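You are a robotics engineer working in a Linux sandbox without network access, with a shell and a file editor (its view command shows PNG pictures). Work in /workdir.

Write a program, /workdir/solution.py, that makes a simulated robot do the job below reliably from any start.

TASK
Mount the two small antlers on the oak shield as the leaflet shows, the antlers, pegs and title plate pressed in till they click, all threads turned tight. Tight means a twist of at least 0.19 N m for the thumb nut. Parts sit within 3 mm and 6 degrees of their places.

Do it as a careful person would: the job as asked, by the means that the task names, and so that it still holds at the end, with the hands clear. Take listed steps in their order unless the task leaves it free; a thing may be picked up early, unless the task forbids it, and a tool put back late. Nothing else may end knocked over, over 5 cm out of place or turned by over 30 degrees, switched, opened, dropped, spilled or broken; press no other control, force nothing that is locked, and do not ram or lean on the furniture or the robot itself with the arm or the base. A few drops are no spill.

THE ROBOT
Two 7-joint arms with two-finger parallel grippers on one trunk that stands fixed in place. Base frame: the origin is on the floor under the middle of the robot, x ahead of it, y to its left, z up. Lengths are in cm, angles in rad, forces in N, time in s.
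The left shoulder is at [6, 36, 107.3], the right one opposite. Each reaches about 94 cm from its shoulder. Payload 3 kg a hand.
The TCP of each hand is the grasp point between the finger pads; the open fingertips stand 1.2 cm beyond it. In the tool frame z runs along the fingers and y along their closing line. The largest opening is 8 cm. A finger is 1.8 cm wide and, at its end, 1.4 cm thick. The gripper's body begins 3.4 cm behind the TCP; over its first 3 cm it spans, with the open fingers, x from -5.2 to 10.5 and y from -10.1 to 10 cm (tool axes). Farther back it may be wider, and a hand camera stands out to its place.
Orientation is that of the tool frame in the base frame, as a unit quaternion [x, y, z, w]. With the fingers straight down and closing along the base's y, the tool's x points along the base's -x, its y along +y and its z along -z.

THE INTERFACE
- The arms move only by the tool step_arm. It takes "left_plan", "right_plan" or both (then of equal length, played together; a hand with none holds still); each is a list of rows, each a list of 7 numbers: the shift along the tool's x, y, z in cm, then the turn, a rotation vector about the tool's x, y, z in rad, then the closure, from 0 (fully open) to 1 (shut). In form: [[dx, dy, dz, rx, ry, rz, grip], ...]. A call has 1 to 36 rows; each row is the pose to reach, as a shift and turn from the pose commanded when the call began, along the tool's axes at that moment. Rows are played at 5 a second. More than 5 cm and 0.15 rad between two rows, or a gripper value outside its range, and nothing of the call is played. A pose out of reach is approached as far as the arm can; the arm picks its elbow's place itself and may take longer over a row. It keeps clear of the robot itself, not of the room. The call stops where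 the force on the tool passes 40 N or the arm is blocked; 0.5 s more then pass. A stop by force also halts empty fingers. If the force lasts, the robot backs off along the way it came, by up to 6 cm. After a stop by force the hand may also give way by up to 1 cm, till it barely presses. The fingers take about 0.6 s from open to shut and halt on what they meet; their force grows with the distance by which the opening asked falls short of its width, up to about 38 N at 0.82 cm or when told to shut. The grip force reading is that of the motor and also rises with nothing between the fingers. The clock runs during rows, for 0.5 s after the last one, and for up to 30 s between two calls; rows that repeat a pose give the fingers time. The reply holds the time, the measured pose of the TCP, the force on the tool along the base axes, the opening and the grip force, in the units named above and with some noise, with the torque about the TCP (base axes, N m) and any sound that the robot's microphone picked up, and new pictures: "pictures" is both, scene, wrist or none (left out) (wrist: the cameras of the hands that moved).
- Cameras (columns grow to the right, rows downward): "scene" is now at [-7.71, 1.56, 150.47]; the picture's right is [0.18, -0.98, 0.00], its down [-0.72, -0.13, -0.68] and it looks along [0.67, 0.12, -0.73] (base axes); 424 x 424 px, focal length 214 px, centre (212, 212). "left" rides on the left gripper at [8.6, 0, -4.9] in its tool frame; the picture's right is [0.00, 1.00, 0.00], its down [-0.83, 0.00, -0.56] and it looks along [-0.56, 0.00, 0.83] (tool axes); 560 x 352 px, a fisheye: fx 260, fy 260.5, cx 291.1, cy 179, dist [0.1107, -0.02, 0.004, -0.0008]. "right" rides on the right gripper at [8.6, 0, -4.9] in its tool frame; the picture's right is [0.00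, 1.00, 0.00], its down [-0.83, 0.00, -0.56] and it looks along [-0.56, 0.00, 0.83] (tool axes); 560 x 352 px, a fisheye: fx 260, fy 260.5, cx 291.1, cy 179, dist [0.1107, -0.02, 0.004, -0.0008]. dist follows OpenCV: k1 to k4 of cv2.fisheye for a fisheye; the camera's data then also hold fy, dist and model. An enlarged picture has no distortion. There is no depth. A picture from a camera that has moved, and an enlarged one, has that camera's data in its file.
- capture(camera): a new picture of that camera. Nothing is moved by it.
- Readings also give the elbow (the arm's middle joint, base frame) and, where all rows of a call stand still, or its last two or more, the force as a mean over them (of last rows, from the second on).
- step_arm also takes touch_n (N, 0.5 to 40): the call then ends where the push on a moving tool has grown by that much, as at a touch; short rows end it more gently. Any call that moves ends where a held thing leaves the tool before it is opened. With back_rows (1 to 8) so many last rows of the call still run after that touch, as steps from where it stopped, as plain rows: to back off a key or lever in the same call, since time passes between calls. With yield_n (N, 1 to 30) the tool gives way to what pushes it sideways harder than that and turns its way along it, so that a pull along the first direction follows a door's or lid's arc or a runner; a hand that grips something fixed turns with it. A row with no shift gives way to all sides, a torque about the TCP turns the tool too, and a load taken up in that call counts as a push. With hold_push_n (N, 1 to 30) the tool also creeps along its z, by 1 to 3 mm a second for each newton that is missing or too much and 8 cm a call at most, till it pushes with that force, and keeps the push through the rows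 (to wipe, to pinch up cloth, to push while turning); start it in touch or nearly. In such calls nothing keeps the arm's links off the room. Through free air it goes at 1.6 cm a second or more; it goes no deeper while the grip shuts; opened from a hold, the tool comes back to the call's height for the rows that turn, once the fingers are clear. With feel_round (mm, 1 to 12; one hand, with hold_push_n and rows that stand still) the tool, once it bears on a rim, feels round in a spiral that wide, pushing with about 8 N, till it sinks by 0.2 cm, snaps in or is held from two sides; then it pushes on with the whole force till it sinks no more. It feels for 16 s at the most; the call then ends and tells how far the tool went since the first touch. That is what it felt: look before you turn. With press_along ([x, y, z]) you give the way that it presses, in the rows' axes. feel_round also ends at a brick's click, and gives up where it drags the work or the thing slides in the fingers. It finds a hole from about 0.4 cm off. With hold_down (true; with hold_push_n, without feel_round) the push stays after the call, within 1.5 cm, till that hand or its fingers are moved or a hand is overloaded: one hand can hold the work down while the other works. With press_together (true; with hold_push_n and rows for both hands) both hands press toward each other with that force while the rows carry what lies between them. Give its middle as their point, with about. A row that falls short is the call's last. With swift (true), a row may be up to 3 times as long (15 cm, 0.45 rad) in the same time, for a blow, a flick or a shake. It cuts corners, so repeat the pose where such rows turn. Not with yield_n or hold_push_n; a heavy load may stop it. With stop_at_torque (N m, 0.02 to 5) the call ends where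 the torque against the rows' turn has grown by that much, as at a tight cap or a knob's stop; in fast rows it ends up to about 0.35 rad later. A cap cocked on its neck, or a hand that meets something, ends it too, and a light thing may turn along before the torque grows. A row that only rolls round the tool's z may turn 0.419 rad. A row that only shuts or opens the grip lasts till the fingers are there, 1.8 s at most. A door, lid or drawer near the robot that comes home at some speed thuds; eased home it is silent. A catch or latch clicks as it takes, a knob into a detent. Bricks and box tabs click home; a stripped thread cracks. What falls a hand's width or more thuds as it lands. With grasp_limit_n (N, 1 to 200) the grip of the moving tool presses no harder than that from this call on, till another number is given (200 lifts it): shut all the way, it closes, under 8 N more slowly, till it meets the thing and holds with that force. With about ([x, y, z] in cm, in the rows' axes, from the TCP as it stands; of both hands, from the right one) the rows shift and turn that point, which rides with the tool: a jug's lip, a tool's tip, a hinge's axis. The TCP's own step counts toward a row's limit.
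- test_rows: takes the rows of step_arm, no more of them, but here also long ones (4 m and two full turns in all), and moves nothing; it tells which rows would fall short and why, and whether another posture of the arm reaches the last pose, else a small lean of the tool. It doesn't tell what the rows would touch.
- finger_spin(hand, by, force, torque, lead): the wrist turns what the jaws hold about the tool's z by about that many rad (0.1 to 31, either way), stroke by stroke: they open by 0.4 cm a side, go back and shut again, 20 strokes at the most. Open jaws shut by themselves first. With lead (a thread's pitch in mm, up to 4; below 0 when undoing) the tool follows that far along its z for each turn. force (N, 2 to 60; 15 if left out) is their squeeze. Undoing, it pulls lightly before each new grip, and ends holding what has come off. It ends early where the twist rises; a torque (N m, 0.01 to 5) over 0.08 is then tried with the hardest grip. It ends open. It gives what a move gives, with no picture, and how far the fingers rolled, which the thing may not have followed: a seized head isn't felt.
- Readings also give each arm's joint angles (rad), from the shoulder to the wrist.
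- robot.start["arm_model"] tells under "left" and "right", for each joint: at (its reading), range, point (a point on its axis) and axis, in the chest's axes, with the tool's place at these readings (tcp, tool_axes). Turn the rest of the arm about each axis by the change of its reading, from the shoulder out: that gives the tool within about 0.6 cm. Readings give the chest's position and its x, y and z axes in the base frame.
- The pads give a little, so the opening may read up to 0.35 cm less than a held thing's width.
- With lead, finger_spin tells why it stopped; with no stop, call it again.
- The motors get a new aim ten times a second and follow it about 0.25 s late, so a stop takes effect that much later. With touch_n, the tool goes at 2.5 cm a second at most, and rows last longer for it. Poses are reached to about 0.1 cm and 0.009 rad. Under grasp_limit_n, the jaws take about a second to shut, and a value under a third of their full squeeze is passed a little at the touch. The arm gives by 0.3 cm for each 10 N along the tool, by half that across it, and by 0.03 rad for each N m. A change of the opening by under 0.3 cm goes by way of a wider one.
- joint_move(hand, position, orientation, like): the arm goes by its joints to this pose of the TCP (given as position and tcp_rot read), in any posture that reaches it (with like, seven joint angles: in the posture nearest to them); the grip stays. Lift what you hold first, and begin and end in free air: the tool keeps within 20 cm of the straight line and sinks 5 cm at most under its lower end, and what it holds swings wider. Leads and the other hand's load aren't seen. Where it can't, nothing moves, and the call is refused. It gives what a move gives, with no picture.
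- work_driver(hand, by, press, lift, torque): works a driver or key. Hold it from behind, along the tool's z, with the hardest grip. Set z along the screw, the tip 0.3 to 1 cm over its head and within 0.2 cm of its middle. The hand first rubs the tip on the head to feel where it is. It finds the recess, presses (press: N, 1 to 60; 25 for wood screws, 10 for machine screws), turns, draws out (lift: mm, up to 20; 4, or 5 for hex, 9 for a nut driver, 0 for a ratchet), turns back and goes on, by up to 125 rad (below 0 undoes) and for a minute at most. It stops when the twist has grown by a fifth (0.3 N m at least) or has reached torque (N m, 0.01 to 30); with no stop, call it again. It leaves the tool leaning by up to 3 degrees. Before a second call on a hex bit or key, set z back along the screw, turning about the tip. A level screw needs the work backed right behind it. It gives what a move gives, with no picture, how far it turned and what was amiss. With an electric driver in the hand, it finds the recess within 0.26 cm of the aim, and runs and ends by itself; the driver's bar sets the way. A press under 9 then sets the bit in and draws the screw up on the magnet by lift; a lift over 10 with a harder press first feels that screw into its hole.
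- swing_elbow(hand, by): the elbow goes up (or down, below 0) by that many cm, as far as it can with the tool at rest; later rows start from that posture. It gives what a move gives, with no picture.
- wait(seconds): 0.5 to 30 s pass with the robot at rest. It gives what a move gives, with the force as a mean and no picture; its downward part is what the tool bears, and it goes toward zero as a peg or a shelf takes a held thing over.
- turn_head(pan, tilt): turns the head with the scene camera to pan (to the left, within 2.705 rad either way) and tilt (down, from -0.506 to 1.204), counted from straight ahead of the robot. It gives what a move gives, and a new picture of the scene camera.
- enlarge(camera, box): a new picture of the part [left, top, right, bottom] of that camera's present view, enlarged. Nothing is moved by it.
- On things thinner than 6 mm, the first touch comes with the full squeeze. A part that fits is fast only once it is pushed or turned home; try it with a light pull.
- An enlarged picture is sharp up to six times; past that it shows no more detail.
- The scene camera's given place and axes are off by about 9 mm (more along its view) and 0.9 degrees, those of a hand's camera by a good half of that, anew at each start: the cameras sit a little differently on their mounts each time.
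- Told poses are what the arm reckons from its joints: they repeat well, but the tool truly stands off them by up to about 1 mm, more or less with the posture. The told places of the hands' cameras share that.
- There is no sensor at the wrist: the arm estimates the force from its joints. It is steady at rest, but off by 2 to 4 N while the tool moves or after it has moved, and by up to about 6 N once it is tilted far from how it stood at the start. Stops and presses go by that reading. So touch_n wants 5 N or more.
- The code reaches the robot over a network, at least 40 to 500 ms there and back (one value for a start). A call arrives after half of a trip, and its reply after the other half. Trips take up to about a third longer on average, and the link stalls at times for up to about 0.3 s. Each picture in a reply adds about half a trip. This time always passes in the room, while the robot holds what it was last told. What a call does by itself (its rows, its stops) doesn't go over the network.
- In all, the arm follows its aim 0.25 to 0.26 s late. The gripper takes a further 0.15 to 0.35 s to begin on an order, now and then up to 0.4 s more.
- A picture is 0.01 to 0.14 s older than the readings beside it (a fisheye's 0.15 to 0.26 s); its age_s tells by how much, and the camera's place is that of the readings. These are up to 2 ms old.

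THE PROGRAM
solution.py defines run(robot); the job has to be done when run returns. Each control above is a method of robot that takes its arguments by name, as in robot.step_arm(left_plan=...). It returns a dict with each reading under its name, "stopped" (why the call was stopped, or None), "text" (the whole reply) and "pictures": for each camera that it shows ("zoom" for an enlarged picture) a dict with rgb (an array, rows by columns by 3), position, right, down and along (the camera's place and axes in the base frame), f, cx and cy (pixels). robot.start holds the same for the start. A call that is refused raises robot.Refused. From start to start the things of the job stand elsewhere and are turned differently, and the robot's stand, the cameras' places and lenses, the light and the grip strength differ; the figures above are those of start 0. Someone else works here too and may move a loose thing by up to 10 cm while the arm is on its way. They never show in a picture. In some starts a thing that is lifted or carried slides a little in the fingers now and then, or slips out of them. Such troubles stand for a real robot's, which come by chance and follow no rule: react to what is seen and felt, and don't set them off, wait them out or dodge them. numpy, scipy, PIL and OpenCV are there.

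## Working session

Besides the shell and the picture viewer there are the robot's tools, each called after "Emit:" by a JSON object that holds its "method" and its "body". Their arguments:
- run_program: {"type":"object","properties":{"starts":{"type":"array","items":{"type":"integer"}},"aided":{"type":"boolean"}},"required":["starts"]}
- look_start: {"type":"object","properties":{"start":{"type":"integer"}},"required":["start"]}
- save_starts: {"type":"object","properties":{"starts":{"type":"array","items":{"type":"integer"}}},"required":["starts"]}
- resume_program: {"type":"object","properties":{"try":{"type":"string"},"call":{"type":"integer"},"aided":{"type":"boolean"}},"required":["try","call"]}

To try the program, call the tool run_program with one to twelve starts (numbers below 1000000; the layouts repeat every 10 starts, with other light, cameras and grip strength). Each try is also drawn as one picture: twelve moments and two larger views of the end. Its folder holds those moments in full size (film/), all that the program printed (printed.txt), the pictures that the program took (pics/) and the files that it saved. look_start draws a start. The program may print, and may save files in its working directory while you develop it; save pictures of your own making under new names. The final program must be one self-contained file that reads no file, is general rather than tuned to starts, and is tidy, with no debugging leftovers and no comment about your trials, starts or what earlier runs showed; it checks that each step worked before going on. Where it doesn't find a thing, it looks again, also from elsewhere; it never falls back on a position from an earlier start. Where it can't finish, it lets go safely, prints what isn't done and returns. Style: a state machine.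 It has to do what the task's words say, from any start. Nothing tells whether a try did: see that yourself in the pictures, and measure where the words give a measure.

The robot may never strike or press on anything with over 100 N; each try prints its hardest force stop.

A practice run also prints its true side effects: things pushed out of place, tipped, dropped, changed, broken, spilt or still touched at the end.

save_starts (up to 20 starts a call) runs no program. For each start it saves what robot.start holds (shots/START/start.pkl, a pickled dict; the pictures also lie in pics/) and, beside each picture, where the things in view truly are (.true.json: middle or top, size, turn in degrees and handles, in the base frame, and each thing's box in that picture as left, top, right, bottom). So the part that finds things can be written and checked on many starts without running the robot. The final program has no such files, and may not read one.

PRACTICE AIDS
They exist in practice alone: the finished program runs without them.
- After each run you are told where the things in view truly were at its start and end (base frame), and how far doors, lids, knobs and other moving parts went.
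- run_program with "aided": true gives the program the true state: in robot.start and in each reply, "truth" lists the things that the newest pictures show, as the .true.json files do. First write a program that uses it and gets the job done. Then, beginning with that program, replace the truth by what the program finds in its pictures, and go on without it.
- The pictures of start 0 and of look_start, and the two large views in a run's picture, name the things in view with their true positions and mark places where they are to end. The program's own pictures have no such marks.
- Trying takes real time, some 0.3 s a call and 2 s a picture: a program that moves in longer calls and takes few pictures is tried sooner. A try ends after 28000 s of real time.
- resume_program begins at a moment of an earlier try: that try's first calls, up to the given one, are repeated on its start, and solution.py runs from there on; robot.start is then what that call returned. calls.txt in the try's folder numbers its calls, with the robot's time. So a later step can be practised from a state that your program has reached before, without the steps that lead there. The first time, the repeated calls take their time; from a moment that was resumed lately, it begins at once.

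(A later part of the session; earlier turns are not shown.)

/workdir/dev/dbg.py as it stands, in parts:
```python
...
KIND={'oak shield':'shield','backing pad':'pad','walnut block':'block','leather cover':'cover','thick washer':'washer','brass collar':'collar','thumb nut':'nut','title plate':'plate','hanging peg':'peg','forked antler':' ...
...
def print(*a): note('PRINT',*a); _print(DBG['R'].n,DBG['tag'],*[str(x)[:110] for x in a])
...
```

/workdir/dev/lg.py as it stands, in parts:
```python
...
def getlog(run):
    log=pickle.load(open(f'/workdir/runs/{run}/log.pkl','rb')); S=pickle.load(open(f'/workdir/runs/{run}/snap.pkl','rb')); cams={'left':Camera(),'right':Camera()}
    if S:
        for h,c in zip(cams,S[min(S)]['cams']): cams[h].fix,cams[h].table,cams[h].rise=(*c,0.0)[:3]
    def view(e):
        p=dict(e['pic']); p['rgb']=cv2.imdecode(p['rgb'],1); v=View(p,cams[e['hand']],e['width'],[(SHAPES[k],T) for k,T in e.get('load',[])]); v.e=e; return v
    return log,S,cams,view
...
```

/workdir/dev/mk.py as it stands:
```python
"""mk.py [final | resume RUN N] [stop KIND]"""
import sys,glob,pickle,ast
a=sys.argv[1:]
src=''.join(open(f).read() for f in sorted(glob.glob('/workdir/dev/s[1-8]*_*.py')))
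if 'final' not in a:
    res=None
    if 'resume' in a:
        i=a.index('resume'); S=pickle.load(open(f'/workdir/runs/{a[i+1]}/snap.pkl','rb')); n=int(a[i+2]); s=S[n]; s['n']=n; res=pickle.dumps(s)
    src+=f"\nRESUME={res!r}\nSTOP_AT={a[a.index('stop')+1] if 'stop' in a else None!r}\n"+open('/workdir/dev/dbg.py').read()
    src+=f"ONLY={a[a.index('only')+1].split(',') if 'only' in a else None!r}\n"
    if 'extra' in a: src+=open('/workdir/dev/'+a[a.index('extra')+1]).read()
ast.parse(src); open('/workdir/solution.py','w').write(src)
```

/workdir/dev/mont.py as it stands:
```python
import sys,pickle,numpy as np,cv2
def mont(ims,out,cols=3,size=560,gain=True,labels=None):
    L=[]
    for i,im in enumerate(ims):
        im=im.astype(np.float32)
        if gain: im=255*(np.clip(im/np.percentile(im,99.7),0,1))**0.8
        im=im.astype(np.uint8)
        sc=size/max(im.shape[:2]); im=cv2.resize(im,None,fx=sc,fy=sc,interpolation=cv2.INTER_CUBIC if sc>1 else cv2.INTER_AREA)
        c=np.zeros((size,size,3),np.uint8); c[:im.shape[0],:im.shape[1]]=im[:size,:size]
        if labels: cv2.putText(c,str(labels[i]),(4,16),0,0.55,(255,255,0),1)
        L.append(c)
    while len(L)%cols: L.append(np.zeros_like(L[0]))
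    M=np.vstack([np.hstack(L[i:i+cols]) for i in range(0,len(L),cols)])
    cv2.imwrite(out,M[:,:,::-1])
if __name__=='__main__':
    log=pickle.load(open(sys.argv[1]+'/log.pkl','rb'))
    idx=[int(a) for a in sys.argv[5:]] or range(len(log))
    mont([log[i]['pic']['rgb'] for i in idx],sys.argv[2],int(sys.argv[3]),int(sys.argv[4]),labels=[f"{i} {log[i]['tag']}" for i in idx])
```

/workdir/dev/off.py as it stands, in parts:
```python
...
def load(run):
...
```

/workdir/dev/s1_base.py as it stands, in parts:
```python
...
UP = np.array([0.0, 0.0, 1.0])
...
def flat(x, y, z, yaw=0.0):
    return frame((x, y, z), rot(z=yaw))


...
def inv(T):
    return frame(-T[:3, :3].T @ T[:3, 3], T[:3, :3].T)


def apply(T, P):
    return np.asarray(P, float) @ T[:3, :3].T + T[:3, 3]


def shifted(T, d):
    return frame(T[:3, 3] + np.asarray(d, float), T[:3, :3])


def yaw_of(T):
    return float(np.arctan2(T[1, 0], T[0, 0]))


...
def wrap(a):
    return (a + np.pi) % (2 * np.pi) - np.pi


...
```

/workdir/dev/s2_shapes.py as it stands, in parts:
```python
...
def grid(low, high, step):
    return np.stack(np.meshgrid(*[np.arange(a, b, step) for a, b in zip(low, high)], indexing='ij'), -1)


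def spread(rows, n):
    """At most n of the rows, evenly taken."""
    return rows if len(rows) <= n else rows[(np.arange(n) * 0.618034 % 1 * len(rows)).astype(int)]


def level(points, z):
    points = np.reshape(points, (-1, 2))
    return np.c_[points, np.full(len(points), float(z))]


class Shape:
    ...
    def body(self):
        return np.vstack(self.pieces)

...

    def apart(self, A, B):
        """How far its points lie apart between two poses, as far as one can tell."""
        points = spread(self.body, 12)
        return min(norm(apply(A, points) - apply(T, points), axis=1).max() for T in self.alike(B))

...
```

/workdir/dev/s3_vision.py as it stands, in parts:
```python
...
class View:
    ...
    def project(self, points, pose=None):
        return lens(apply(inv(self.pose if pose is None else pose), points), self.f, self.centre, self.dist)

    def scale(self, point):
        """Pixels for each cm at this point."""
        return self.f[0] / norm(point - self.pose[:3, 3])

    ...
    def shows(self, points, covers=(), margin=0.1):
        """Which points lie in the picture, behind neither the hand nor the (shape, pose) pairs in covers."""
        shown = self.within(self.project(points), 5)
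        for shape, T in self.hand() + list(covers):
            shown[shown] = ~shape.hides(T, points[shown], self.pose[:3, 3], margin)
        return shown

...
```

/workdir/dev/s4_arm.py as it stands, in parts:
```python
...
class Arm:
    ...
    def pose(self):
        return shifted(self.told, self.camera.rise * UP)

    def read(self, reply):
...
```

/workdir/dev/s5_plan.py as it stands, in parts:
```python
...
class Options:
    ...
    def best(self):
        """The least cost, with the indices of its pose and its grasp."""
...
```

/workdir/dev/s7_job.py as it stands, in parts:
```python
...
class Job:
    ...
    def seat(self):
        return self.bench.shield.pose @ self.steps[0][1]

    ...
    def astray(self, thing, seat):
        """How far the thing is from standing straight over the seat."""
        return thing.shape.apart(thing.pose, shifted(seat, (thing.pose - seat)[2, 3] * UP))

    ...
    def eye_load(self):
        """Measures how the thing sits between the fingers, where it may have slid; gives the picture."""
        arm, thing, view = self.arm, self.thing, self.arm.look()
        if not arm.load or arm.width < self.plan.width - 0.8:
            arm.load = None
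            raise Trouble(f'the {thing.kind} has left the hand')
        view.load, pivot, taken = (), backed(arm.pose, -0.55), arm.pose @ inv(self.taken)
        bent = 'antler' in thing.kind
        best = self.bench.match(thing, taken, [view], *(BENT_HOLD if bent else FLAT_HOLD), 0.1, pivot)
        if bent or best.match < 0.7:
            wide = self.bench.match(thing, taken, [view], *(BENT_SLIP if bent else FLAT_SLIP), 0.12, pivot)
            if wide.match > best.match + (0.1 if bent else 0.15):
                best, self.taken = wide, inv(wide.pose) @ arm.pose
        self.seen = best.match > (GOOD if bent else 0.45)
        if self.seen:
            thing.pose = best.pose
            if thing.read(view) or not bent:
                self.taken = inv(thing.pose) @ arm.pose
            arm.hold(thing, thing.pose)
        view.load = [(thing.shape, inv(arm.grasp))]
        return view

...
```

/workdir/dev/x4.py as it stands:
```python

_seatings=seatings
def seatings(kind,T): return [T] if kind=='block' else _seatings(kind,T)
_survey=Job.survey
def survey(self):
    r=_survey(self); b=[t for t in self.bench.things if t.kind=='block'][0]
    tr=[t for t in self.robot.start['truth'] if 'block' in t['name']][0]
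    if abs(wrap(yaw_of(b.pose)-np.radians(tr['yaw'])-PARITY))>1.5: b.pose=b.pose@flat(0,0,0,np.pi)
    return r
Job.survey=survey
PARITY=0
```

View /workdir/pics/a.png

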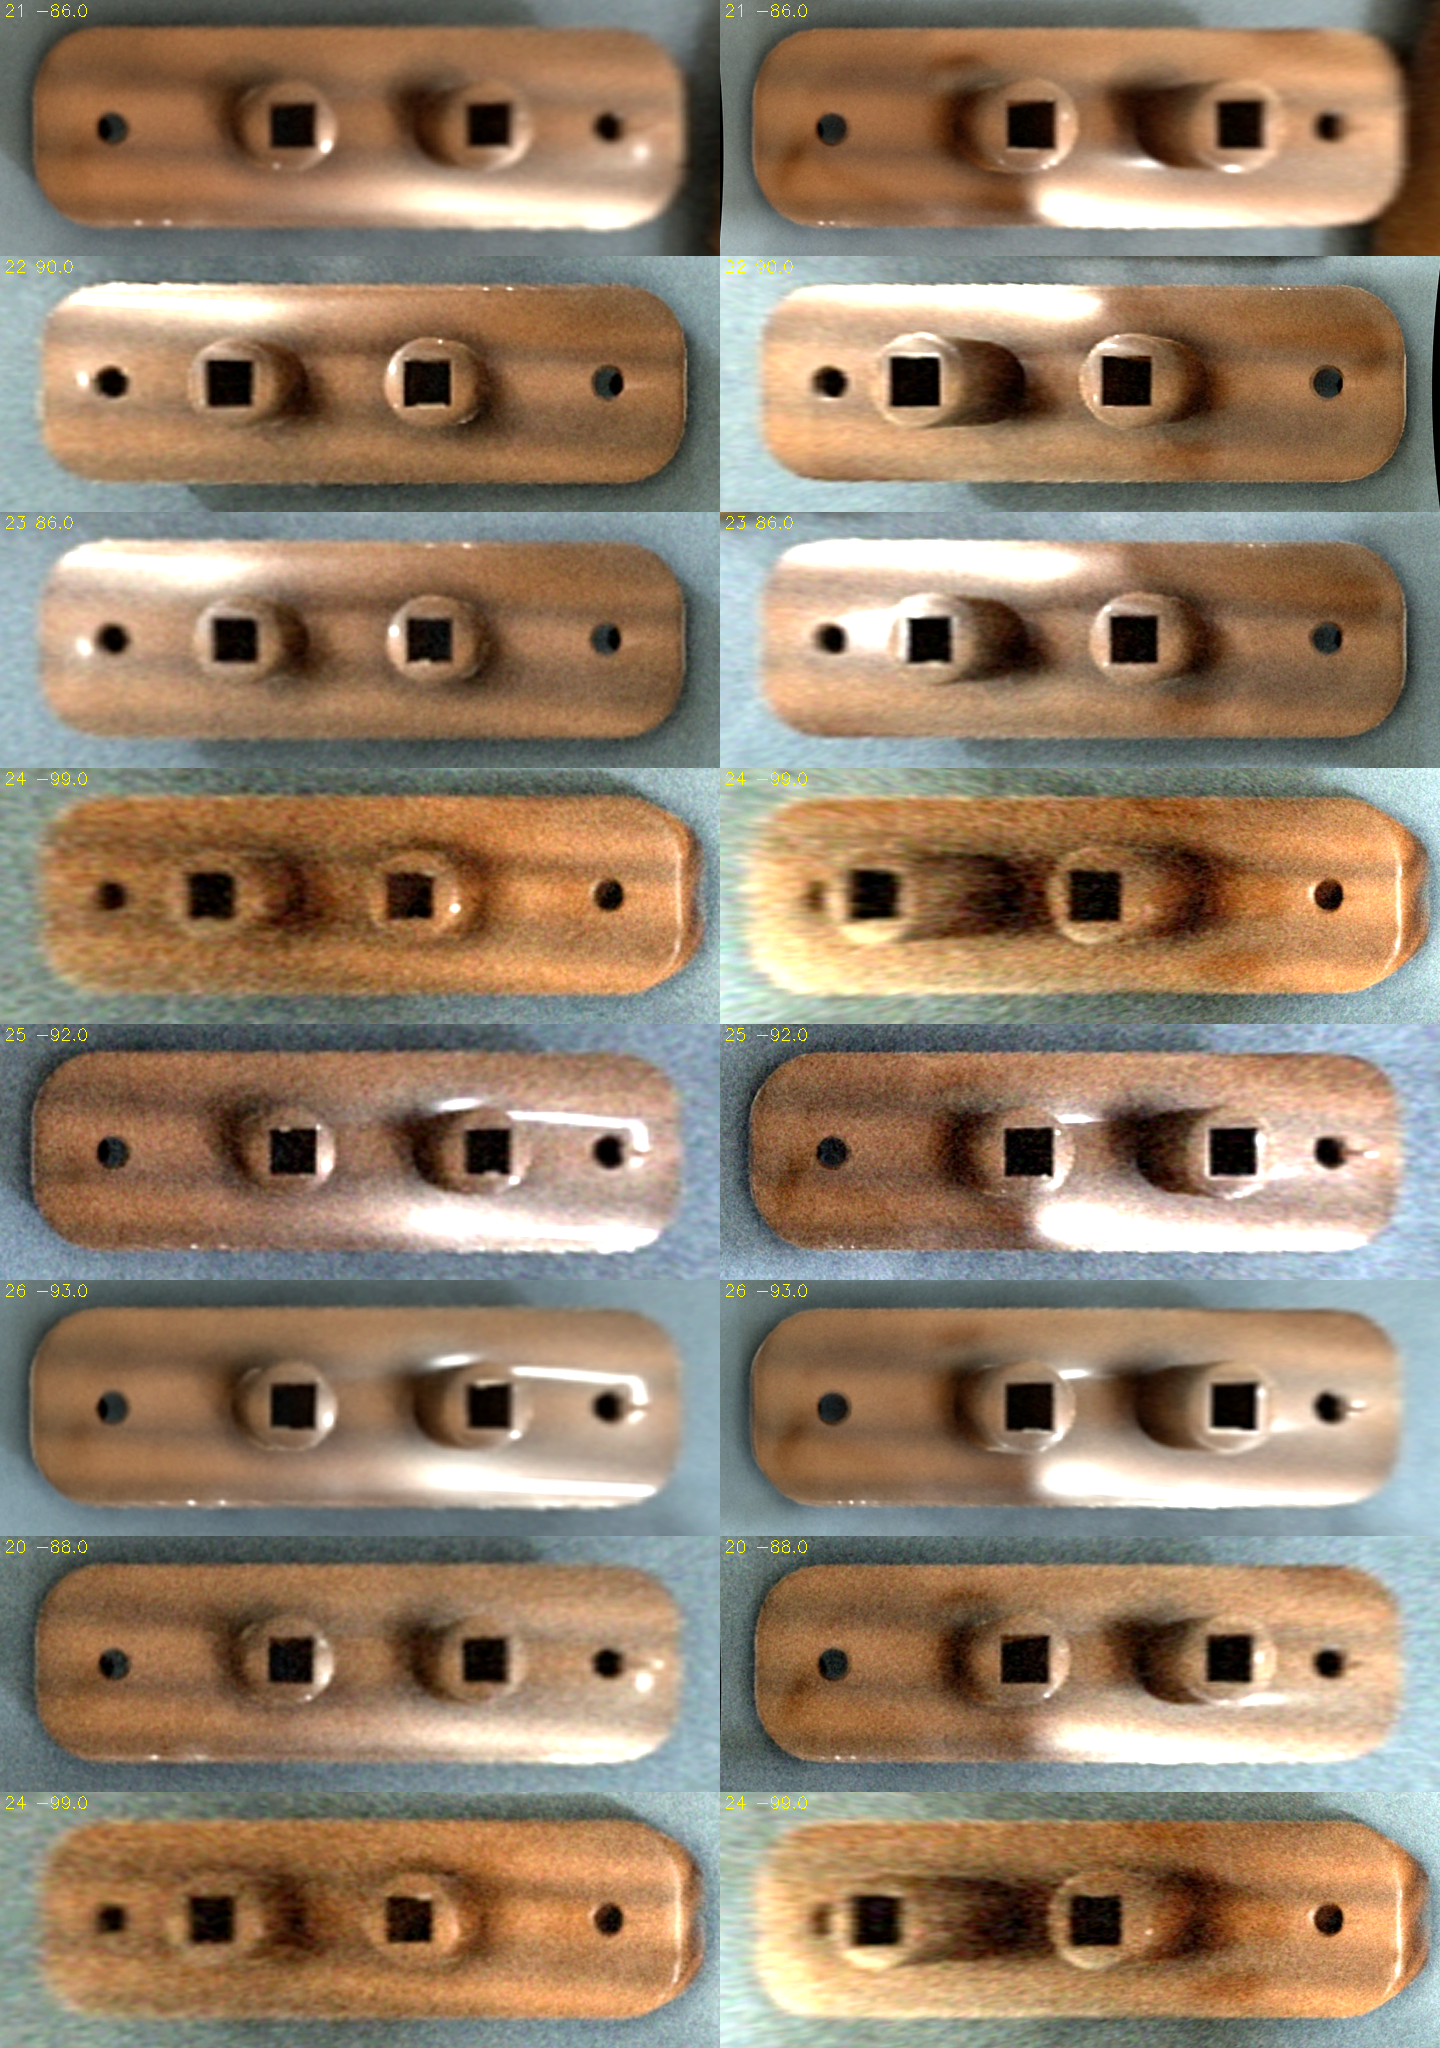

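```bash
cd /workdir/dev; python3 - <<'E'
p='s7_job.py'; s=open(p).read()
s=s.replace('''        """How far the thing is from standing straight over the seat."""
        return thing.shape.apart(thing.pose, shifted(seat, (thing.pose - seat)[2, 3] * UP))''','''        """How far the thing's lower end is from standing straight over the seat."""
        return thing.shape.apart(thing.pose, shifted(seat, (thing.pose - seat)[2, 3] * UP), 0.7)''')
s=s.replace("if thing.read(view) or not bent:","if thing.read(view) or not bent or best.match > 0.9 and best.seen > 0.5:")
open(p,'w').write(s)
p='s2_shapes.py'; s=open(p).read()
s=s.replace('''    def apart(self, A, B):
        """How far its points lie apart between two poses, as far as one can tell."""
        points = spread(self.body, 12)''','''    def apart(self, A, B, top=np.inf):
        """How far its points, up to the height top, lie apart between two poses, as far as one can tell."""
        points = spread(self.body[self.body[:, 2] < top], 12)''')
open(p,'w').write(s)
s=open('x4.py').read().replace("-PARITY))","-(0 if tr['yaw']>0 else np.pi)))")
open('x4.py','w').write(s)
E
python3 mk.py only pad,blo,for extra x4.py
```

```text
(no output)
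```

Emit:
{"method": "run_program", "body": {"starts": [23,22,27,28], "aided": true}}

```text
start 23: the program ran to its end; ended at 359 s after 191 calls; force stops 0; side effects: none; picture: runs/026_start23/film.png
truly, at the start (base frame, cm): oak shield middle [71.6, 29.3, 77.5], turned -92.0 degrees; backing pad middle [60.1, 55.2, 75.8], turned -81.0 degrees; walnut block middle [78.3, 61.0, 75.7], turned 86.0 degrees; leather cover middle [69.0, 56.6, 75.8], turned -81.0 degrees; thick washer middle [63.2, 7.9, 76.5], turned 177.0 degrees; thick washer middle [63.0, 2.1, 76.5], turned 177.0 degrees; brass collar middle [62.7, -4.6, 76.6], turned 177.0 degrees; brass collar middle [62.3, -11.4, 76.6], turned 177.0 degrees; thumb nut middle [75.9, -5.6, 74.8], turned -81.0 degrees; thumb nut middle [56.0, -7.4, 74.8], turned 151.0 degrees; forked antler middle [91.3, 53.3, 74.9], turned -172.0 degrees; three-point antler middle [87.3, -5.3, 74.8], turned -8.0 degrees; title plate middle [90.2, 13.6, 74.8], turned -47.0 degrees; hanging peg middle [62.9, 13.7, 76.9], turned -108.0 degrees; hanging peg middle [55.4, 23.2, 76.9], turned 119.0 degrees; hanging peg middle [76.4, 13.9, 76.9], turned 106.0 degrees
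truly, at the end (base frame, cm): oak shield middle [71.6, 29.3, 77.5], turned -92.0 degrees; backing pad middle [77.0, 29.0, 76.2], turned -92.0 degrees; walnut block middle [77.1, 29.0, 78.2], turned -92.0 degrees; leather cover middle [78.1, 55.1, 74.2], turned -75.0 degrees; thick washer middle [63.2, 7.9, 76.5], turned 177.0 degrees; thick washer middle [63.0, 2.1, 76.5], turned 177.0 degrees; brass collar middle [62.7, -4.6, 76.6], turned 177.0 degrees; brass collar middle [62.3, -11.4, 76.6], turned 177.0 degrees; thumb nut middle [75.9, -5.6, 74.8], turned -81.0 degrees; thumb nut middle [56.0, -7.4, 74.8], turned 151.0 degrees; forked antler middle [91.7, 52.1, 77.0], turned 12.0 degrees; three-point antler middle [87.3, -5.3, 74.8], turned -8.0 degrees; title plate middle [80.6, 7.7, 74.8], turned 45.0 degrees; hanging peg middle [62.9, 13.7, 76.9], turned -108.0 degrees; hanging peg middle [55.4, 23.2, 76.9], turned 119.0 degrees; hanging peg middle [70.5, 15.2, 76.9], turned 106.0 degrees
101 forked.insert insert: stopped in row 6 (left hand): the held thing left the tool; the commanded pose is now the measured one
190 forked.finish not mounted: forked antler
real 391 pics 66

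start 22: the program ran to its end; ended at 374 s after 184 calls; force stops 0; side effects: none; picture: runs/026_start22/film.png
truly, at the start (base frame, cm): oak shield middle [71.6, 24.2, 77.5], turned -85.0 degrees; backing pad middle [62.4, 57.1, 75.8], turned -94.0 degrees; walnut block middle [79.4, 61.0, 75.7], turned 90.0 degrees; leather cover middle [71.4, 56.5, 75.8], turned -94.0 degrees; thick washer middle [62.7, 5.5, 76.5], turned -179.0 degrees; thick washer middle [62.7, -0.3, 76.5], turned -179.0 degrees; brass collar middle [62.8, -7.0, 76.6], turned -179.0 degrees; brass collar middle [62.9, -13.8, 76.6], turned -179.0 degrees; thumb nut middle [54.8, 28.0, 74.8], turned -35.0 degrees; thumb nut middle [56.3, 6.2, 74.8], turned -26.0 degrees; forked antler middle [91.3, 53.3, 74.9], turned -172.0 degrees; three-point antler middle [87.3, -5.3, 74.8], turned -8.0 degrees; title plate middle [74.0, -12.3, 74.8], turned 111.0 degrees; hanging peg middle [56.3, -2.8, 76.9], turned -50.0 degrees; hanging peg middle [90.2, 9.7, 76.9], turned 150.0 degrees; hanging peg middle [74.7, 3.2, 76.9], turned 133.0 degrees
truly, at the end (base frame, cm): oak shield middle [71.6, 24.2, 77.5], turned -85.0 degrees; backing pad middle [77.1, 24.6, 76.2], turned -85.0 degrees; walnut block middle [77.1, 24.7, 78.2], turned -85.0 degrees; leather cover middle [80.2, 53.0, 74.2], turned -69.0 degrees; thick washer middle [62.7, 5.5, 76.5], turned -179.0 degrees; thick washer middle [62.7, -0.3, 76.5], turned -179.0 degrees; brass collar middle [62.8, -7.0, 76.6], turned -179.0 degrees; brass collar middle [62.9, -13.8, 76.6], turned -179.0 degrees; thumb nut middle [60.5, 41.3, 74.8], turned -10.0 degrees; thumb nut middle [56.3, 6.2, 74.8], turned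 -26.0 degrees; forked antler middle [99.1, 62.6, 77.0], turned 82.0 degrees; three-point antler middle [87.3, -5.3, 74.8], turned -8.0 degrees; title plate middle [74.0, -12.3, 74.8], turned 111.0 degrees; hanging peg middle [56.3, -2.8, 76.9], turned -50.0 degrees; hanging peg middle [78.1, 7.6, 76.9], turned 91.0 degrees; hanging peg middle [74.7, 3.2, 76.9], turned 133.0 degrees
100 forked.insert insert: stopped in row 5 (left hand): the held thing left the tool; the commanded pose is now the measured one
117 forked.set_down set_down: stopped in row 9 (left hand): the held thing left the tool; the commanded pose is now the measured o
183 forked.set_down set_down: stopped in row 9 (left hand): the held thing left the tool; the commanded pose is now the measured o
183 forked.finish not mounted: forked antler
real 415 pics 65

start 27: the program ran to its end; ended at 233 s after 105 calls; force stops 0; side effects: none; picture: runs/026_start27/film.png
truly, at the start (base frame, cm): oak shield middle [69.8, 19.1, 77.5], turned -87.0 degrees; backing pad middle [59.7, 44.1, 75.8], turned -87.0 degrees; walnut block middle [77.5, 42.3, 75.7], turned -92.0 degrees; leather cover middle [68.7, 44.6, 75.8], turned -87.0 degrees; thick washer middle [63.1, -2.5, 76.5], turned 180.0 degrees; thick washer middle [63.1, -8.3, 76.5], turned 180.0 degrees; brass collar middle [63.1, -15.0, 76.6], turned 180.0 degrees; brass collar middle [63.1, -21.8, 76.6], turned 180.0 degrees; thumb nut middle [87.8, 9.6, 74.8], turned -72.0 degrees; thumb nut middle [78.0, 1.1, 74.8], turned -161.0 degrees; forked antler middle [91.3, 43.3, 74.9], turned -172.0 degrees; three-point antler middle [87.3, -15.3, 74.8], turned -8.0 degrees; title plate middle [75.8, -24.1, 74.8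], turned 103.0 degrees; hanging peg middle [57.5, -23.2, 76.9], turned 19.0 degrees; hanging peg middle [86.2, -1.8, 76.9], turned -68.0 degrees; hanging peg middle [62.9, -26.6, 76.9], turned 103.0 degrees
truly, at the end (base frame, cm): oak shield middle [69.8, 19.1, 77.5], turned -87.0 degrees; backing pad middle [75.3, 19.4, 76.2], turned -87.0 degrees; walnut block middle [75.2, 19.4, 78.2], turned 93.0 degrees; leather cover middle [68.7, 44.6, 75.8], turned -87.0 degrees; thick washer middle [63.1, -2.5, 76.5], turned 180.0 degrees; thick washer middle [63.1, -8.3, 76.5], turned 180.0 degrees; brass collar middle [63.1, -15.0, 76.6], turned 180.0 degrees; brass collar middle [63.1, -21.8, 76.6], turned 180.0 degrees; thumb nut middle [87.8, 9.6, 74.8], turned -72.0 degrees; thumb nut middle [78.0, 1.1, 74.8], turned -161.0 degrees; forked antler middle [81.3, 25.4, 82.9], turned -87.0 degrees; three-point antler middle [87.3, -15.3, 74.8], turned -8.0 degrees; title plate middle [75.8, -24.1, 74.8], turned 103.0 degrees; hanging peg middle [57.5, -23.2, 76.9], turned 19.0 degrees; hanging peg middle [86.2, -1.8, 76.9], turned -68.0 degrees; hanging peg middle [62.9, -26.6, 76.9], turned 103.0 degrees
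104 end.finish all parts are mounted
real 262 pics 40

start 28: the program ran to its end; ended at 230 s after 120 calls; force stops 0; side effects: none; picture: runs/026_start28/film.png
truly, at the start (base frame, cm): oak shield middle [77.3, 18.0, 77.5], turned -94.0 degrees; backing pad middle [58.4, 46.8, 75.8], turned -91.0 degrees; walnut block middle [77.0, 42.3, 75.7], turned -86.0 degrees; leather cover middle [67.4, 46.7, 75.8], turned -91.0 degrees; thick washer middle [63.1, -2.5, 76.5], turned 180.0 degrees; thick washer middle [63.1, -8.3, 76.5], turned 180.0 degrees; brass collar middle [63.1, -15.0, 76.6], turned 180.0 degrees; brass collar middle [63.1, -21.8, 76.6], turned 180.0 degrees; thumb nut middle [57.3, -9.1, 74.8], turned 109.0 degrees; thumb nut middle [74.7, -25.1, 74.8], turned -145.0 degrees; forked antler middle [91.3, 43.3, 74.9], turned -172.0 degrees; three-point antler middle [87.3, -15.3, 74.8], turned -8.0 degrees; title plate middle [75.0, -7.3, 74.8], turned 98.0 degrees; hanging peg middle [58.3, 3.8, 76.9], turned 95.0 degrees; hanging peg middle [56.7, -25.3, 76.9], turned -63.0 degrees; hanging peg middle [85.3, 0.3, 76.9], turned -96.0 degrees
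truly, at the end (base frame, cm): oak shield middle [77.3, 17.9, 77.5], turned -94.0 degrees; backing pad middle [82.7, 17.6, 76.2], turned -94.0 degrees; walnut block middle [82.7, 17.6, 78.2], turned 86.0 degrees; leather cover middle [67.4, 46.7, 75.8], turned -91.0 degrees; thick washer middle [63.1, -2.5, 76.5], turned 180.0 degrees; thick washer middle [63.1, -8.3, 76.5], turned 180.0 degrees; brass collar middle [63.1, -15.0, 76.6], turned 180.0 degrees; brass collar middle [63.1, -21.8, 76.6], turned 180.0 degrees; thumb nut middle [57.3, -9.1, 74.8], turned 109.0 degrees; thumb nut middle [74.7, -25.1, 74.8], turned -145.0 degrees; forked antler middle [89.5, 22.8, 82.9], turned -94.0 degrees; three-point antler middle [87.3, -15.3, 74.8], turned -8.0 degrees; title plate middle [75.0, -7.3, 74.8], turned 98.0 degrees; hanging peg middle [58.3, 3.8, 76.9], turned 95.0 degrees; hanging peg middle [56.7, -25.3, 76.9], turned -63.0 degrees; hanging peg middle [85.3, 0.3, 76.9], turned -96.0 degrees
119 end.finish all parts are mounted
real 269 pics 44
```

```bash
cd /workdir/runs; for r in 026_*; do echo "#### $r"; awk '/forked.choose/{f=1} f' $r/trace.txt | grep -E "snap|pop|hold_push|PRINT|==" | cut -c1-200 | head -16; done
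```

```text
#### 026_start22
  92 == forked.choose tries 0 t None
  92 == forked.pick tries 0 t None
  99 == forked.insert tries 0 t 202.7
 100 PRINT insert: stopped in row 5 (left hand): the held thing left the tool; the commanded pose is now the measured one
 100 == forked.recover tries 1 t 204.5
 102 == forked.choose tries 1 t 208.5
 109 == forked.pick tries 2 t None
 116 == forked.set_down tries 2 t 238.8
 117 PRINT set_down: stopped in row 9 (left hand): the held thing left the tool; the commanded pose is now the measured one
 117 == forked.recover tries 3 t 241.4
 119 == forked.choose tries 3 t 245.4
 126 == forked.pick tries 4 t None
 134 == forked.set_down tries 4 t 277.4
 144 == forked.choose tries 5 t None
 144 == forked.pick tries 6 t None
 152 == forked.set_down tries 6 t 319.2
#### 026_start23
  91 == forked.choose tries 0 t None
  91 == forked.pick tries 0 t None
 100 == forked.insert tries 0 t 194.9
 101 PRINT insert: stopped in row 6 (left hand): the held thing left the tool; the commanded pose is now the measured one
 101 == forked.recover tries 1 t 196.7
 103 == forked.choose tries 1 t 200.5
 110 == forked.pick tries 2 t None
 119 == forked.set_down tries 2 t 232.2
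 127 == forked.choose tries 3 t None
 127 == forked.pick tries 4 t None
 135 == forked.set_down tries 4 t 261.1
 145 == forked.choose tries 5 t None
 145 == forked.pick tries 6 t None
 152 == forked.set_down tries 6 t 295.8
 160 == forked.choose tries 7 t None
 160 == forked.pick tries 8 t None
#### 026_start27
  81 == forked.choose tries 0 t None
  81 == forked.pick tries 0 t None
  88 == forked.insert tries 0 t 198.6
  94 == forked.push_home tries 0 t None
  95     l {'hold_push_n': 10} [75.26 21.96 82.87] w 2.24 F [-4.1 -0.6  7.9] Tz 0.19 
  96     l {'hold_push_n': 16} [75.25 21.97 82.87] w 2.24 F [-3.4  0.2 15.4] Tz 0.09 
  97     l {'hold_push_n': 16} [75.26 21.97 82.87] w 2.24 F [-2.9  0.2 13.5] Tz 0.02 
  98     l {'hold_push_n': 24} [75.27 21.98 82.85] w 2.24 F [-6.6  0.  23.2] Tz 0.02 
  99     l {'hold_push_n': 30} [75.31 21.94 82.58] w 2.34 F [-7.1  0.3 28.7] Tz 0.08 
  99 == forked.release tries 0 t 223.3
 101 == forked.check tries 0 t 228.5
 104 == forked.done tries 0 t None
 104 == end.choose tries 0 t None
 104 == end.finish tries 0 t None
 104 PRINT all parts are mounted
#### 026_start28
  91 == forked.choose tries 0 t None
  91 == forked.pick tries 0 t None
 100 == forked.insert tries 0 t 195.3
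 109 == forked.push_home tries 0 t None
 110     l {'hold_push_n': 10} [83.   20.14 82.81] w 2.23 F [-3.7  2.4  9.4] Tz 0.09 
 111     l {'hold_push_n': 16} [82.98 20.12 82.8 ] w 2.23 F [-2.9  2.1 15.3] Tz 0.11 
 112     l {'hold_push_n': 16} [83.   20.1  82.78] w 2.23 F [-3.2  2.4 14.8] Tz 0.13 
 113     l {'hold_push_n': 24} [83.03 20.09 82.77] w 2.23 F [-3.9  0.6 22.9] Tz 0.13 
 114     l {'hold_push_n': 30} [83.05 20.09 82.76] w 2.23 F [-6.4  1.2 29. ] Tz 0.09 
 114 == forked.release tries 0 t 220.5
 116 == forked.check tries 0 t 225.8
 119 == forked.done tries 0 t None
 119 == end.choose tries 0 t None
 119 == end.finish tries 0 t None
 119 PRINT all parts are mounted
```

```bash
cd /workdir/runs; for r in 026_start22 026_start23; do echo "#### $r"; awk '/forked.choose/{f=1} f' $r/trace.txt | grep -E "grasp_limit_n': 200}|left the tool;|plan|set_down t" | grep -v PRINT | cut -c1-160 ; done; grep -h -B3 "left the tool; cp" 01[78]*/trace.txt | grep -E "grasp_limit|left the tool" | cut -c1-150; grep -n "103\|100 \|101 " 026_start22/calls.txt | cut -c1-900 | head
```

```text
#### 026_start22
  92    plan left 1.4 w 2.18 at [86.72 59.62 75.75] G [-0.3   0.16  2.77] [-0.03  0.48 -0.88] spot None 0.9 s
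  99     l {'grasp_limit_n': 200} [86.67 57.6  77.76] w 2.29 F [3.5 0.5 0.3] Tz 0.07 
 100     l {} [86.67 57.51 85.99] w 0.0 F [ 2.2  1.6 -1. ] Tz 0.05 stopped in row 5 (left hand): the held thing left the tool; cp is now the measured one
 109    plan left 0.6 w 5.0 at [71.29 56.51 75.61] G [0.  0.  1.2] [ 0.  0. -1.] spot [80.5 52.7 74. ] 15.9 s
 116 == forked.set_down tries 2 t 238.8
 117     l {} [80.46 52.69 82.81] w 4.55 F [2.7 1.5 0. ] Tz 0.03 stopped in row 9 (left hand): the held thing left the tool; cp is now the measured one
 126    plan left 3.2 w 2.35 at [90.21  9.7  74.04] G [0.06 0.   5.08] [-0.57  0.   -0.82] spot [78.   7.7 74. ] 16.7 s
 134     l {'grasp_limit_n': 200} [89.99  9.73 79.19] w 2.23 F [ 1.7 -0.1 -3.1] Tz -0.11 
 134 == forked.set_down tries 4 t 277.4
 144    plan left 0.1 w 2.4 at [54.81 28.06 74.02] G [0.  0.  1.6] [ 0.  0. -1.] spot [58.  32.7 74. ] 2.4 s
 152 == forked.set_down tries 6 t 319.2
 160    plan left 0.1 w 2.4 at [58.06 32.74 74.  ] G [0.  0.  1.6] [ 0.  0. -1.] spot [60.5 37.7 74. ] 2.0 s
 167 == forked.set_down tries 8 t 344.4
 175    plan left 0.1 w 2.4 at [60.5  37.73 74.  ] G [0.  0.  1.6] [ 0.  0. -1.] spot [65.5 40.2 74. ] 1.5 s
 182 == forked.set_down tries 10 t 368.9
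 183     l {} [65.56 40.26 82.19] w 0.0 F [ 1.   0.9 -2.6] Tz 0.0 stopped in row 9 (left hand): the held thing left the tool; cp is now the measured one
#### 026_start23
  91    plan left 1.4 w 2.18 at [86.68 59.62 75.79] G [-0.3   0.16  2.77] [-0.03  0.48 -0.88] spot None 1.0 s
 100     l {'grasp_limit_n': 200} [86.68 57.68 77.5 ] w 2.37 F [-0.1 -0.3  3.5] Tz -0.01 
 101     l {} [86.58 57.78 86.56] w 0.0 F [ 0.1 -0.7  1.5] Tz 0.06 stopped in row 6 (left hand): the held thing left the tool; cp is now the measured one
 110    plan left 0.6 w 5.0 at [68.93 56.64 75.66] G [0.  0.  1.2] [ 0.  0. -1.] spot [78.  55.2 74. ] 16.8 s
 119 == forked.set_down tries 2 t 232.2
 127    plan left 8.9 w 2.4 at [90.21 13.7  73.95] G [-0.45  0.    1.99] [ 0.64  0.   -0.77] spot [80.5  7.7 74. ] 0.7 s
 135 == forked.set_down tries 4 t 261.1
 145    plan left 0.1 w 2.35 at [76.45 13.97 74.05] G [0.  0.  5.1] [ 0.  0. -1.] spot [70.5 15.2 74. ] 2.2 s
 152     l {'grasp_limit_n': 200} [76.35 14.   79.11] w 2.25 F [ 1.2 -0.7 -0.6] Tz -0.02 
 152 == forked.set_down tries 6 t 295.8
 160    plan left 0.1 w 2.35 at [70.51 15.24 74.  ] G [0.  0.  5.1] [ 0.  0. -1.] spot [75.5 12.7 74. ] 2.1 s
 167     l {'grasp_limit_n': 200} [70.48 15.25 79.03] w 2.25 F [-0.7  0.3  1.8] Tz -0.05 
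 167 == forked.set_down tries 8 t 319.5
 175    plan left 0.1 w 2.35 at [75.46 12.76 74.  ] G [0.  0.  5.1] [ 0.  0. -1.] spot [70.5 15.2 74. ] 2.3 s
 182     l {'grasp_limit_n': 200} [75.44 12.86 79.01] w 2.25 F [1.6 0.6 0.6] Tz 0.08 
 182 == forked.set_down tries 10 t 343.7
  51     l {'grasp_limit_n': 12} [61.84 58.77 76.91] w 5.93 F [ 0.9 -0.5  1.5] Tz 0.05 
  52     l {} [64.64 26.88 83.61] w 4.75 F [ 1.6 -2.5 -1.1] Tz -0.16 stopped in row 18 (left hand): the held thing left the tool; cp is now the measur
  68     l {'grasp_limit_n': 35} [79.37 61.08 75.71] w 4.99 F [2.5 1.2 0. ] Tz 0.03 
  69     l {} [78.63 50.18 84.15] w 0.0 F [ 1.4 -0.6 -0.8] Tz -0.04 heard: thud | stopped in row 10 (left hand): the held thing left the tool; cp is n
 131     l {} [76.88 27.11 85.48] w 0.0 F [ 1.6  1.4 -0.6] Tz -0.08 stopped in row 2 (left hand): the held thing left the tool; cp is now the measured
  88     l {'grasp_limit_n': 200} [86.88 47.33 77.72] w 2.28 F [0.7 0.  1.7] Tz -0.38 
  89     l {} [86.44 45.58 87.41] w 0.0 F [-1.7 -2.5  0.9] Tz -0.19 stopped in row 8 (left hand): the held thing left the tool; cp is now the measured
100:100 204.5 s step_arm
101:101 206.0 s step_arm
103:103 213.1 s step_arm
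```

```bash
cd /workdir/dev; python3 lg.py 026_start22 93 106 3 1
```

```text
(no output)
```

View /workdir/pics/a.png

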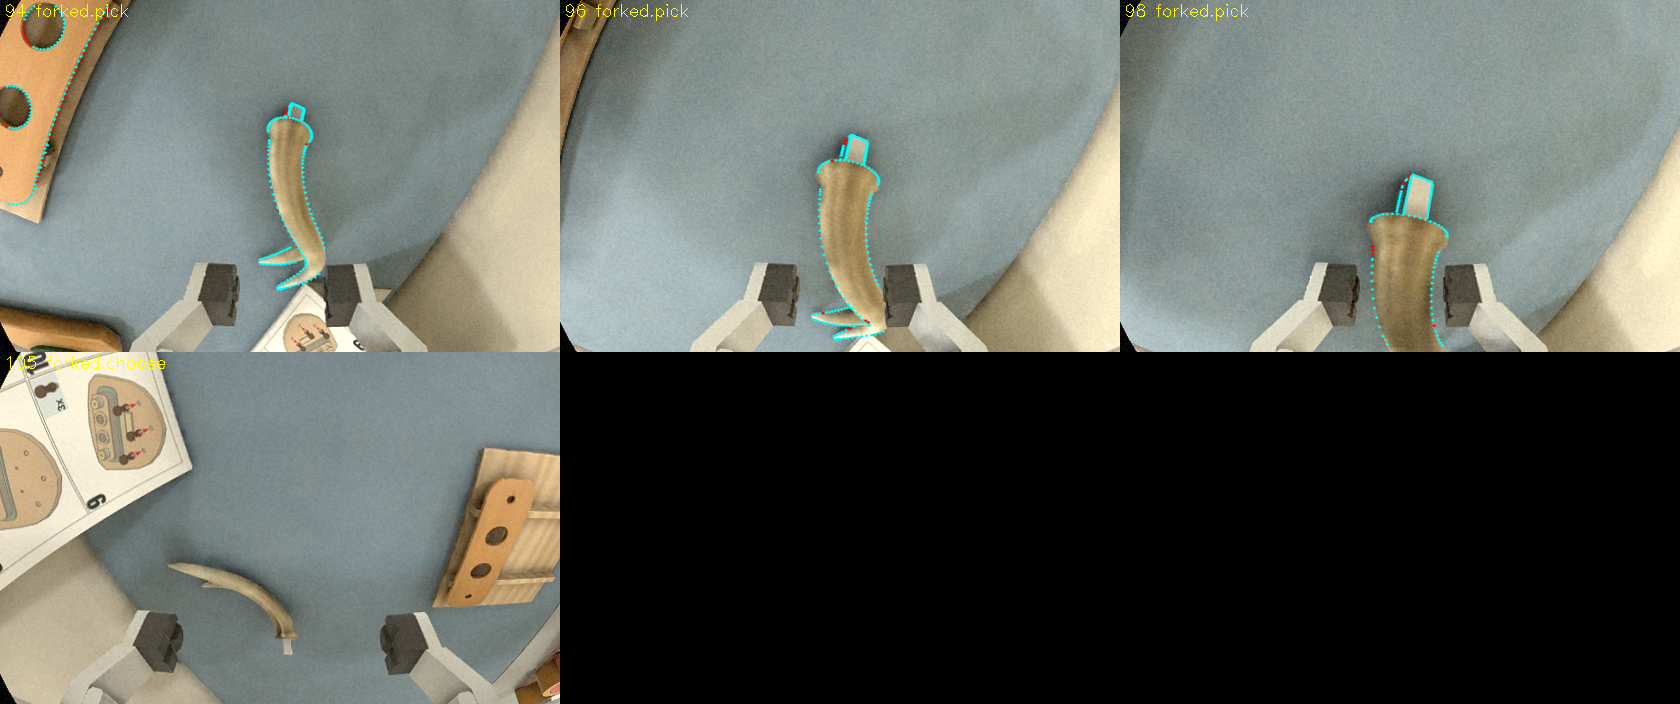

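```bash
cd /workdir/dev; cat > t14.py <<'E'
from lg import *
runs=sorted(os.path.basename(r) for r in glob.glob('/workdir/runs/0[12]*') if os.path.exists(r+'/snap.pkl') and os.path.basename(r)[:3] in('015','016','017','018','025','026'))
D={}
Z={'block':2.4,'pad':.5,'cover':.4}
for run in runs:
    try: log,S,cams,view=getlog(run)
    except Exception as x: print(run,x); continue
    if not S: continue
    first=S[min(S)]['things']
    for kind,z in Z.items():
        T0=[t[1] for t in first if t[0]==kind][0]
        for e in log:
            if not e['truth']: continue
            tr=[t for t in e['truth'] if KIND.get(t['name'])==kind]
            fs=[f for f in e['fits'] if f[0]==kind and f[3]>.7]
            if not tr or not (fs or e['tag'].endswith('survey')) or T0 is None: continue
            T=fs[-1][2] if fs else T0; v=view(e); v.load=()
            if abs(wrap(yaw_of(T)-np.radians(tr[0]['yaw'])))>1.5: T=T@flat(0,0,0,np.pi)
            cells=level(grid((-2.975,-8.975),(3,9),0.05)[::-1,:,::-1],z); P=apply(T,cells)
            sh=v.shows(P).reshape(120,-1)
            if sh.mean()<.4: continue
            uv=v.project(P).astype(np.float32).reshape(120,-1,2)
            D.setdefault(kind,[]).append(dict(run=run,n=e['n'],tag=e['tag'],im=cv2.remap(v.rgb,uv,None,cv2.INTER_LINEAR),shown=sh,scale=v.scale(T[:3,3]),eye=apply(inv(T),v.pose[:3,3])))
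pickle.dump(D,open('/tmp/figs.pkl','wb')); print({k:len(v) for k,v in D.items()})
rows=[]
for kind,L in D.items():
    row=[]
    for ch in ([1,0,-1],[.33,.33,.33]):
        acc=0; w=0
        for d in L:
            if d['scale']<11: continue
            g=d['im'].astype(np.float32)@np.array(ch,np.float32); m=d['shown'].astype(np.float32)
            g=g/np.median(g[30:90,40:320][d['shown'][30:90,40:320]]); acc=acc+g*m; w=w+m
        a=acc/np.maximum(w,1); row.append(cv2.resize(np.clip(128+(a-1)*(500 if kind=='block' else 1200),0,255).astype(np.uint8),None,fx=2,fy=2))
    rows.append(np.hstack(row))
cv2.imwrite('/workdir/pics/a.png',np.vstack(rows))
E
python3 t14.py
```

```text
{'block': 294, 'pad': 223, 'cover': 194}/workdir/dev/t14.py:33: RuntimeWarning: divide by zero encountered in divide
  g=g/np.median(g[30:90,40:320][d['shown'][30:90,40:320]]); acc=acc+g*m; w=w+m
/workdir/dev/t14.py:33: RuntimeWarning: invalid value encountered in divide
  g=g/np.median(g[30:90,40:320][d['shown'][30:90,40:320]]); acc=acc+g*m; w=w+m
/workdir/dev/t14.py:33: RuntimeWarning: invalid value encountered in multiply
  g=g/np.median(g[30:90,40:320][d['shown'][30:90,40:320]]); acc=acc+g*m; w=w+m
/workdir/dev/t14.py:33: RuntimeWarning: invalid value encountered in add
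  g=g/np.median(g[30:90,40:320][d['shown'][30:90,40:320]]); acc=acc+g*m; w=w+m
/workdir/dev/t14.py:34: RuntimeWarning: invalid value encountered in cast
  a=acc/np.maximum(w,1); row.append(cv2.resize(np.clip(128+(a-1)*(500 if kind=='block' else 1200),0,255).astype(np.uint8),None,fx=2,fy=2))
```

View /workdir/pics/a.png

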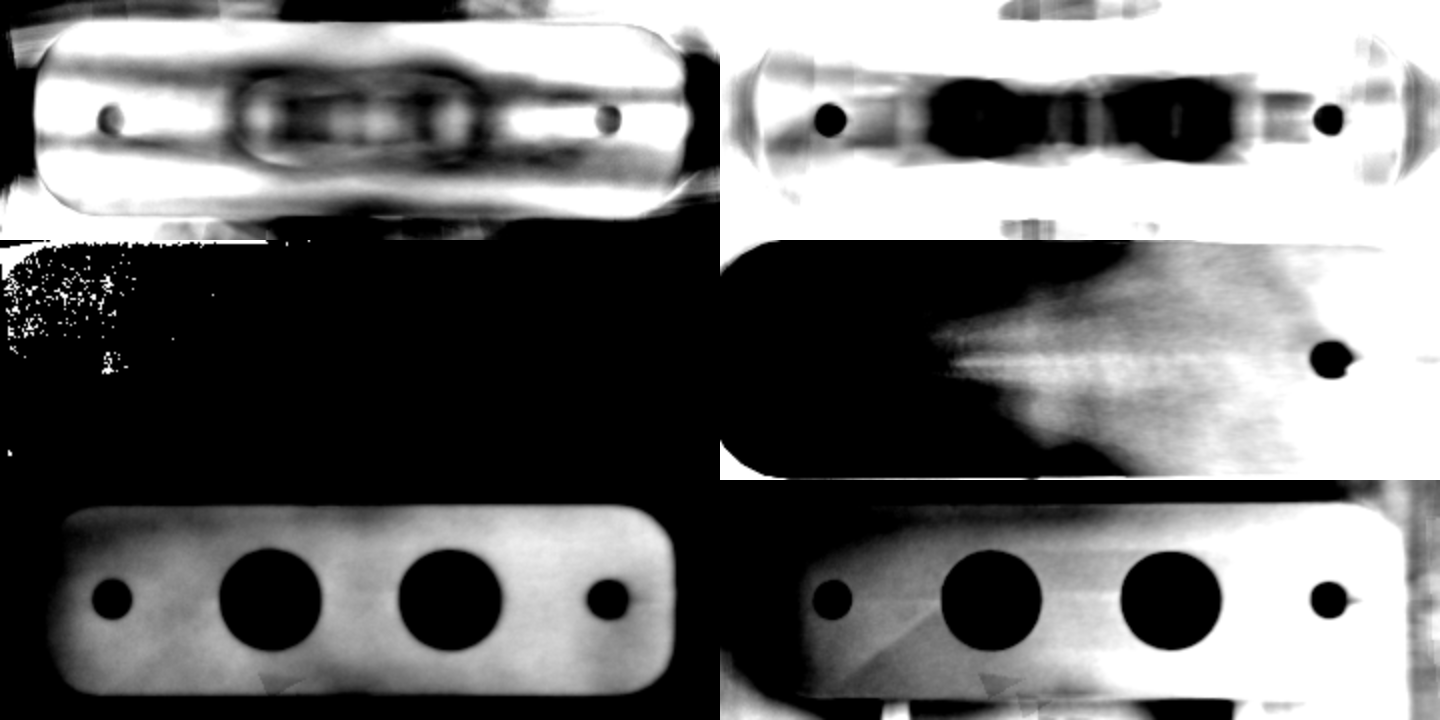

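```bash
cd /workdir/dev; cat > t15.py <<'E'
from off import *
D=pickle.load(open('/tmp/figs.pkl','rb'))
def hp(d,ch):
    g=np.log(np.maximum(d['im'].astype(np.float32)@np.array(ch,np.float32),1)+2); m=d['shown'].astype(np.float32)
    b=lambda a,s:cv2.GaussianBlur(a*m,(0,0),s)/np.maximum(cv2.GaussianBlur(m,(0,0),s),1e-3)
    return np.clip(b(g,1.5)-b(g,10),-.2,.2),m
rows=[]
for kind,ch,gain in (('block',[1,0,-1],900),('block',[.33,.33,.33],900),('cover',[.33,.33,.33],4000),('pad',[.33,.33,.33],4000)):
    A=[]
    for side in (1,-1):
        acc=0; w=0;n=0
        for d in D[kind]:
            if d['scale']<9 or d['eye'][0]*side<0 or 'insert' in d['tag']: continue
            g,m=hp(d,ch); acc=acc+g*m; w=w+m; n+=1
        A.append(acc/np.maximum(w,1)); print(kind,side,n)
    # same eye side after a half turn
    rows.append(np.hstack([cv2.resize(np.clip(128+a*gain,0,255).astype(np.uint8),None,fx=1.6,fy=1.6) for a in (A[0],A[1][::-1,::-1],A[0]-A[1][::-1,::-1])]))
cv2.imwrite('/workdir/pics/a.png',np.vstack(rows))
E
python3 t15.py
```

```text
block 1 31
block -1 40
block 1 31
block -1 40
cover 1 10
cover -1 40
pad 1 0
pad -1 59Traceback (most recent call last):
  File "/workdir/dev/t15.py", line 17, in <module>
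    rows.append(np.hstack([cv2.resize(np.clip(128+a*gain,0,255).astype(np.uint8),None,fx=1.6,fy=1.6) for a in (A[0],A[1][::-1,::-1],A[0]-A[1][::-1,::-1])]))
                           ~~~~~~~~~~^^^^^^^^^^^^^^^^^^^^^^^^^^^^^^^^^^^^^^^^^^^^^^^^^^^^^^^^^^^^^^^
cv2.error: OpenCV(4.12.0) :-1: error: (-5:Bad argument) in function 'resize'
> Overload resolution failed:
>  - src is not a numpy array, neither a scalar
>  - Expected Ptr<cv::UMat> for argument 'src'
```

View /workdir/pics/a.png

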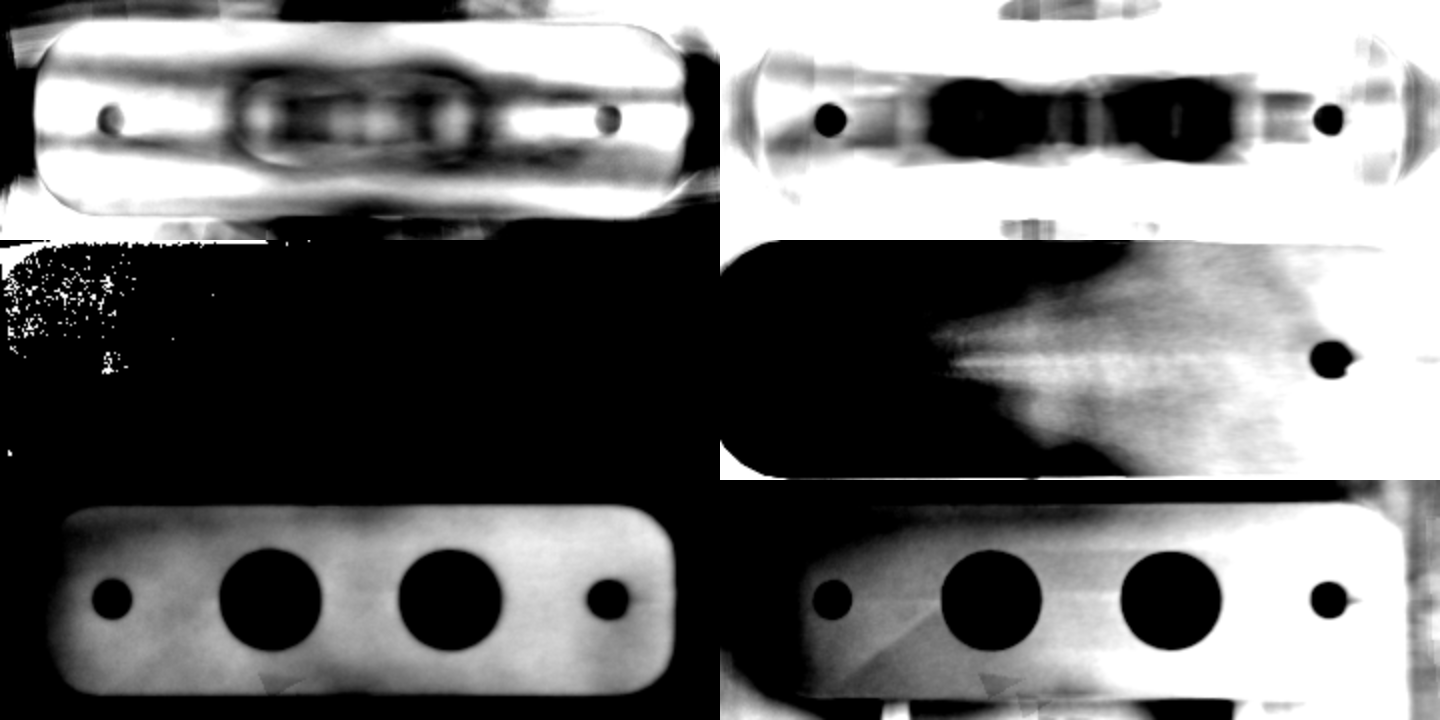

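```bash
cd /workdir/dev; sed -i 's/acc=0; w=0;n=0/acc=np.zeros((120,360)); w=0;n=0/' t15.py; python3 t15.py
```

```text
block 1 31
block -1 40
block 1 31
block -1 40
cover 1 10
cover -1 40
pad 1 0
pad -1 59
```

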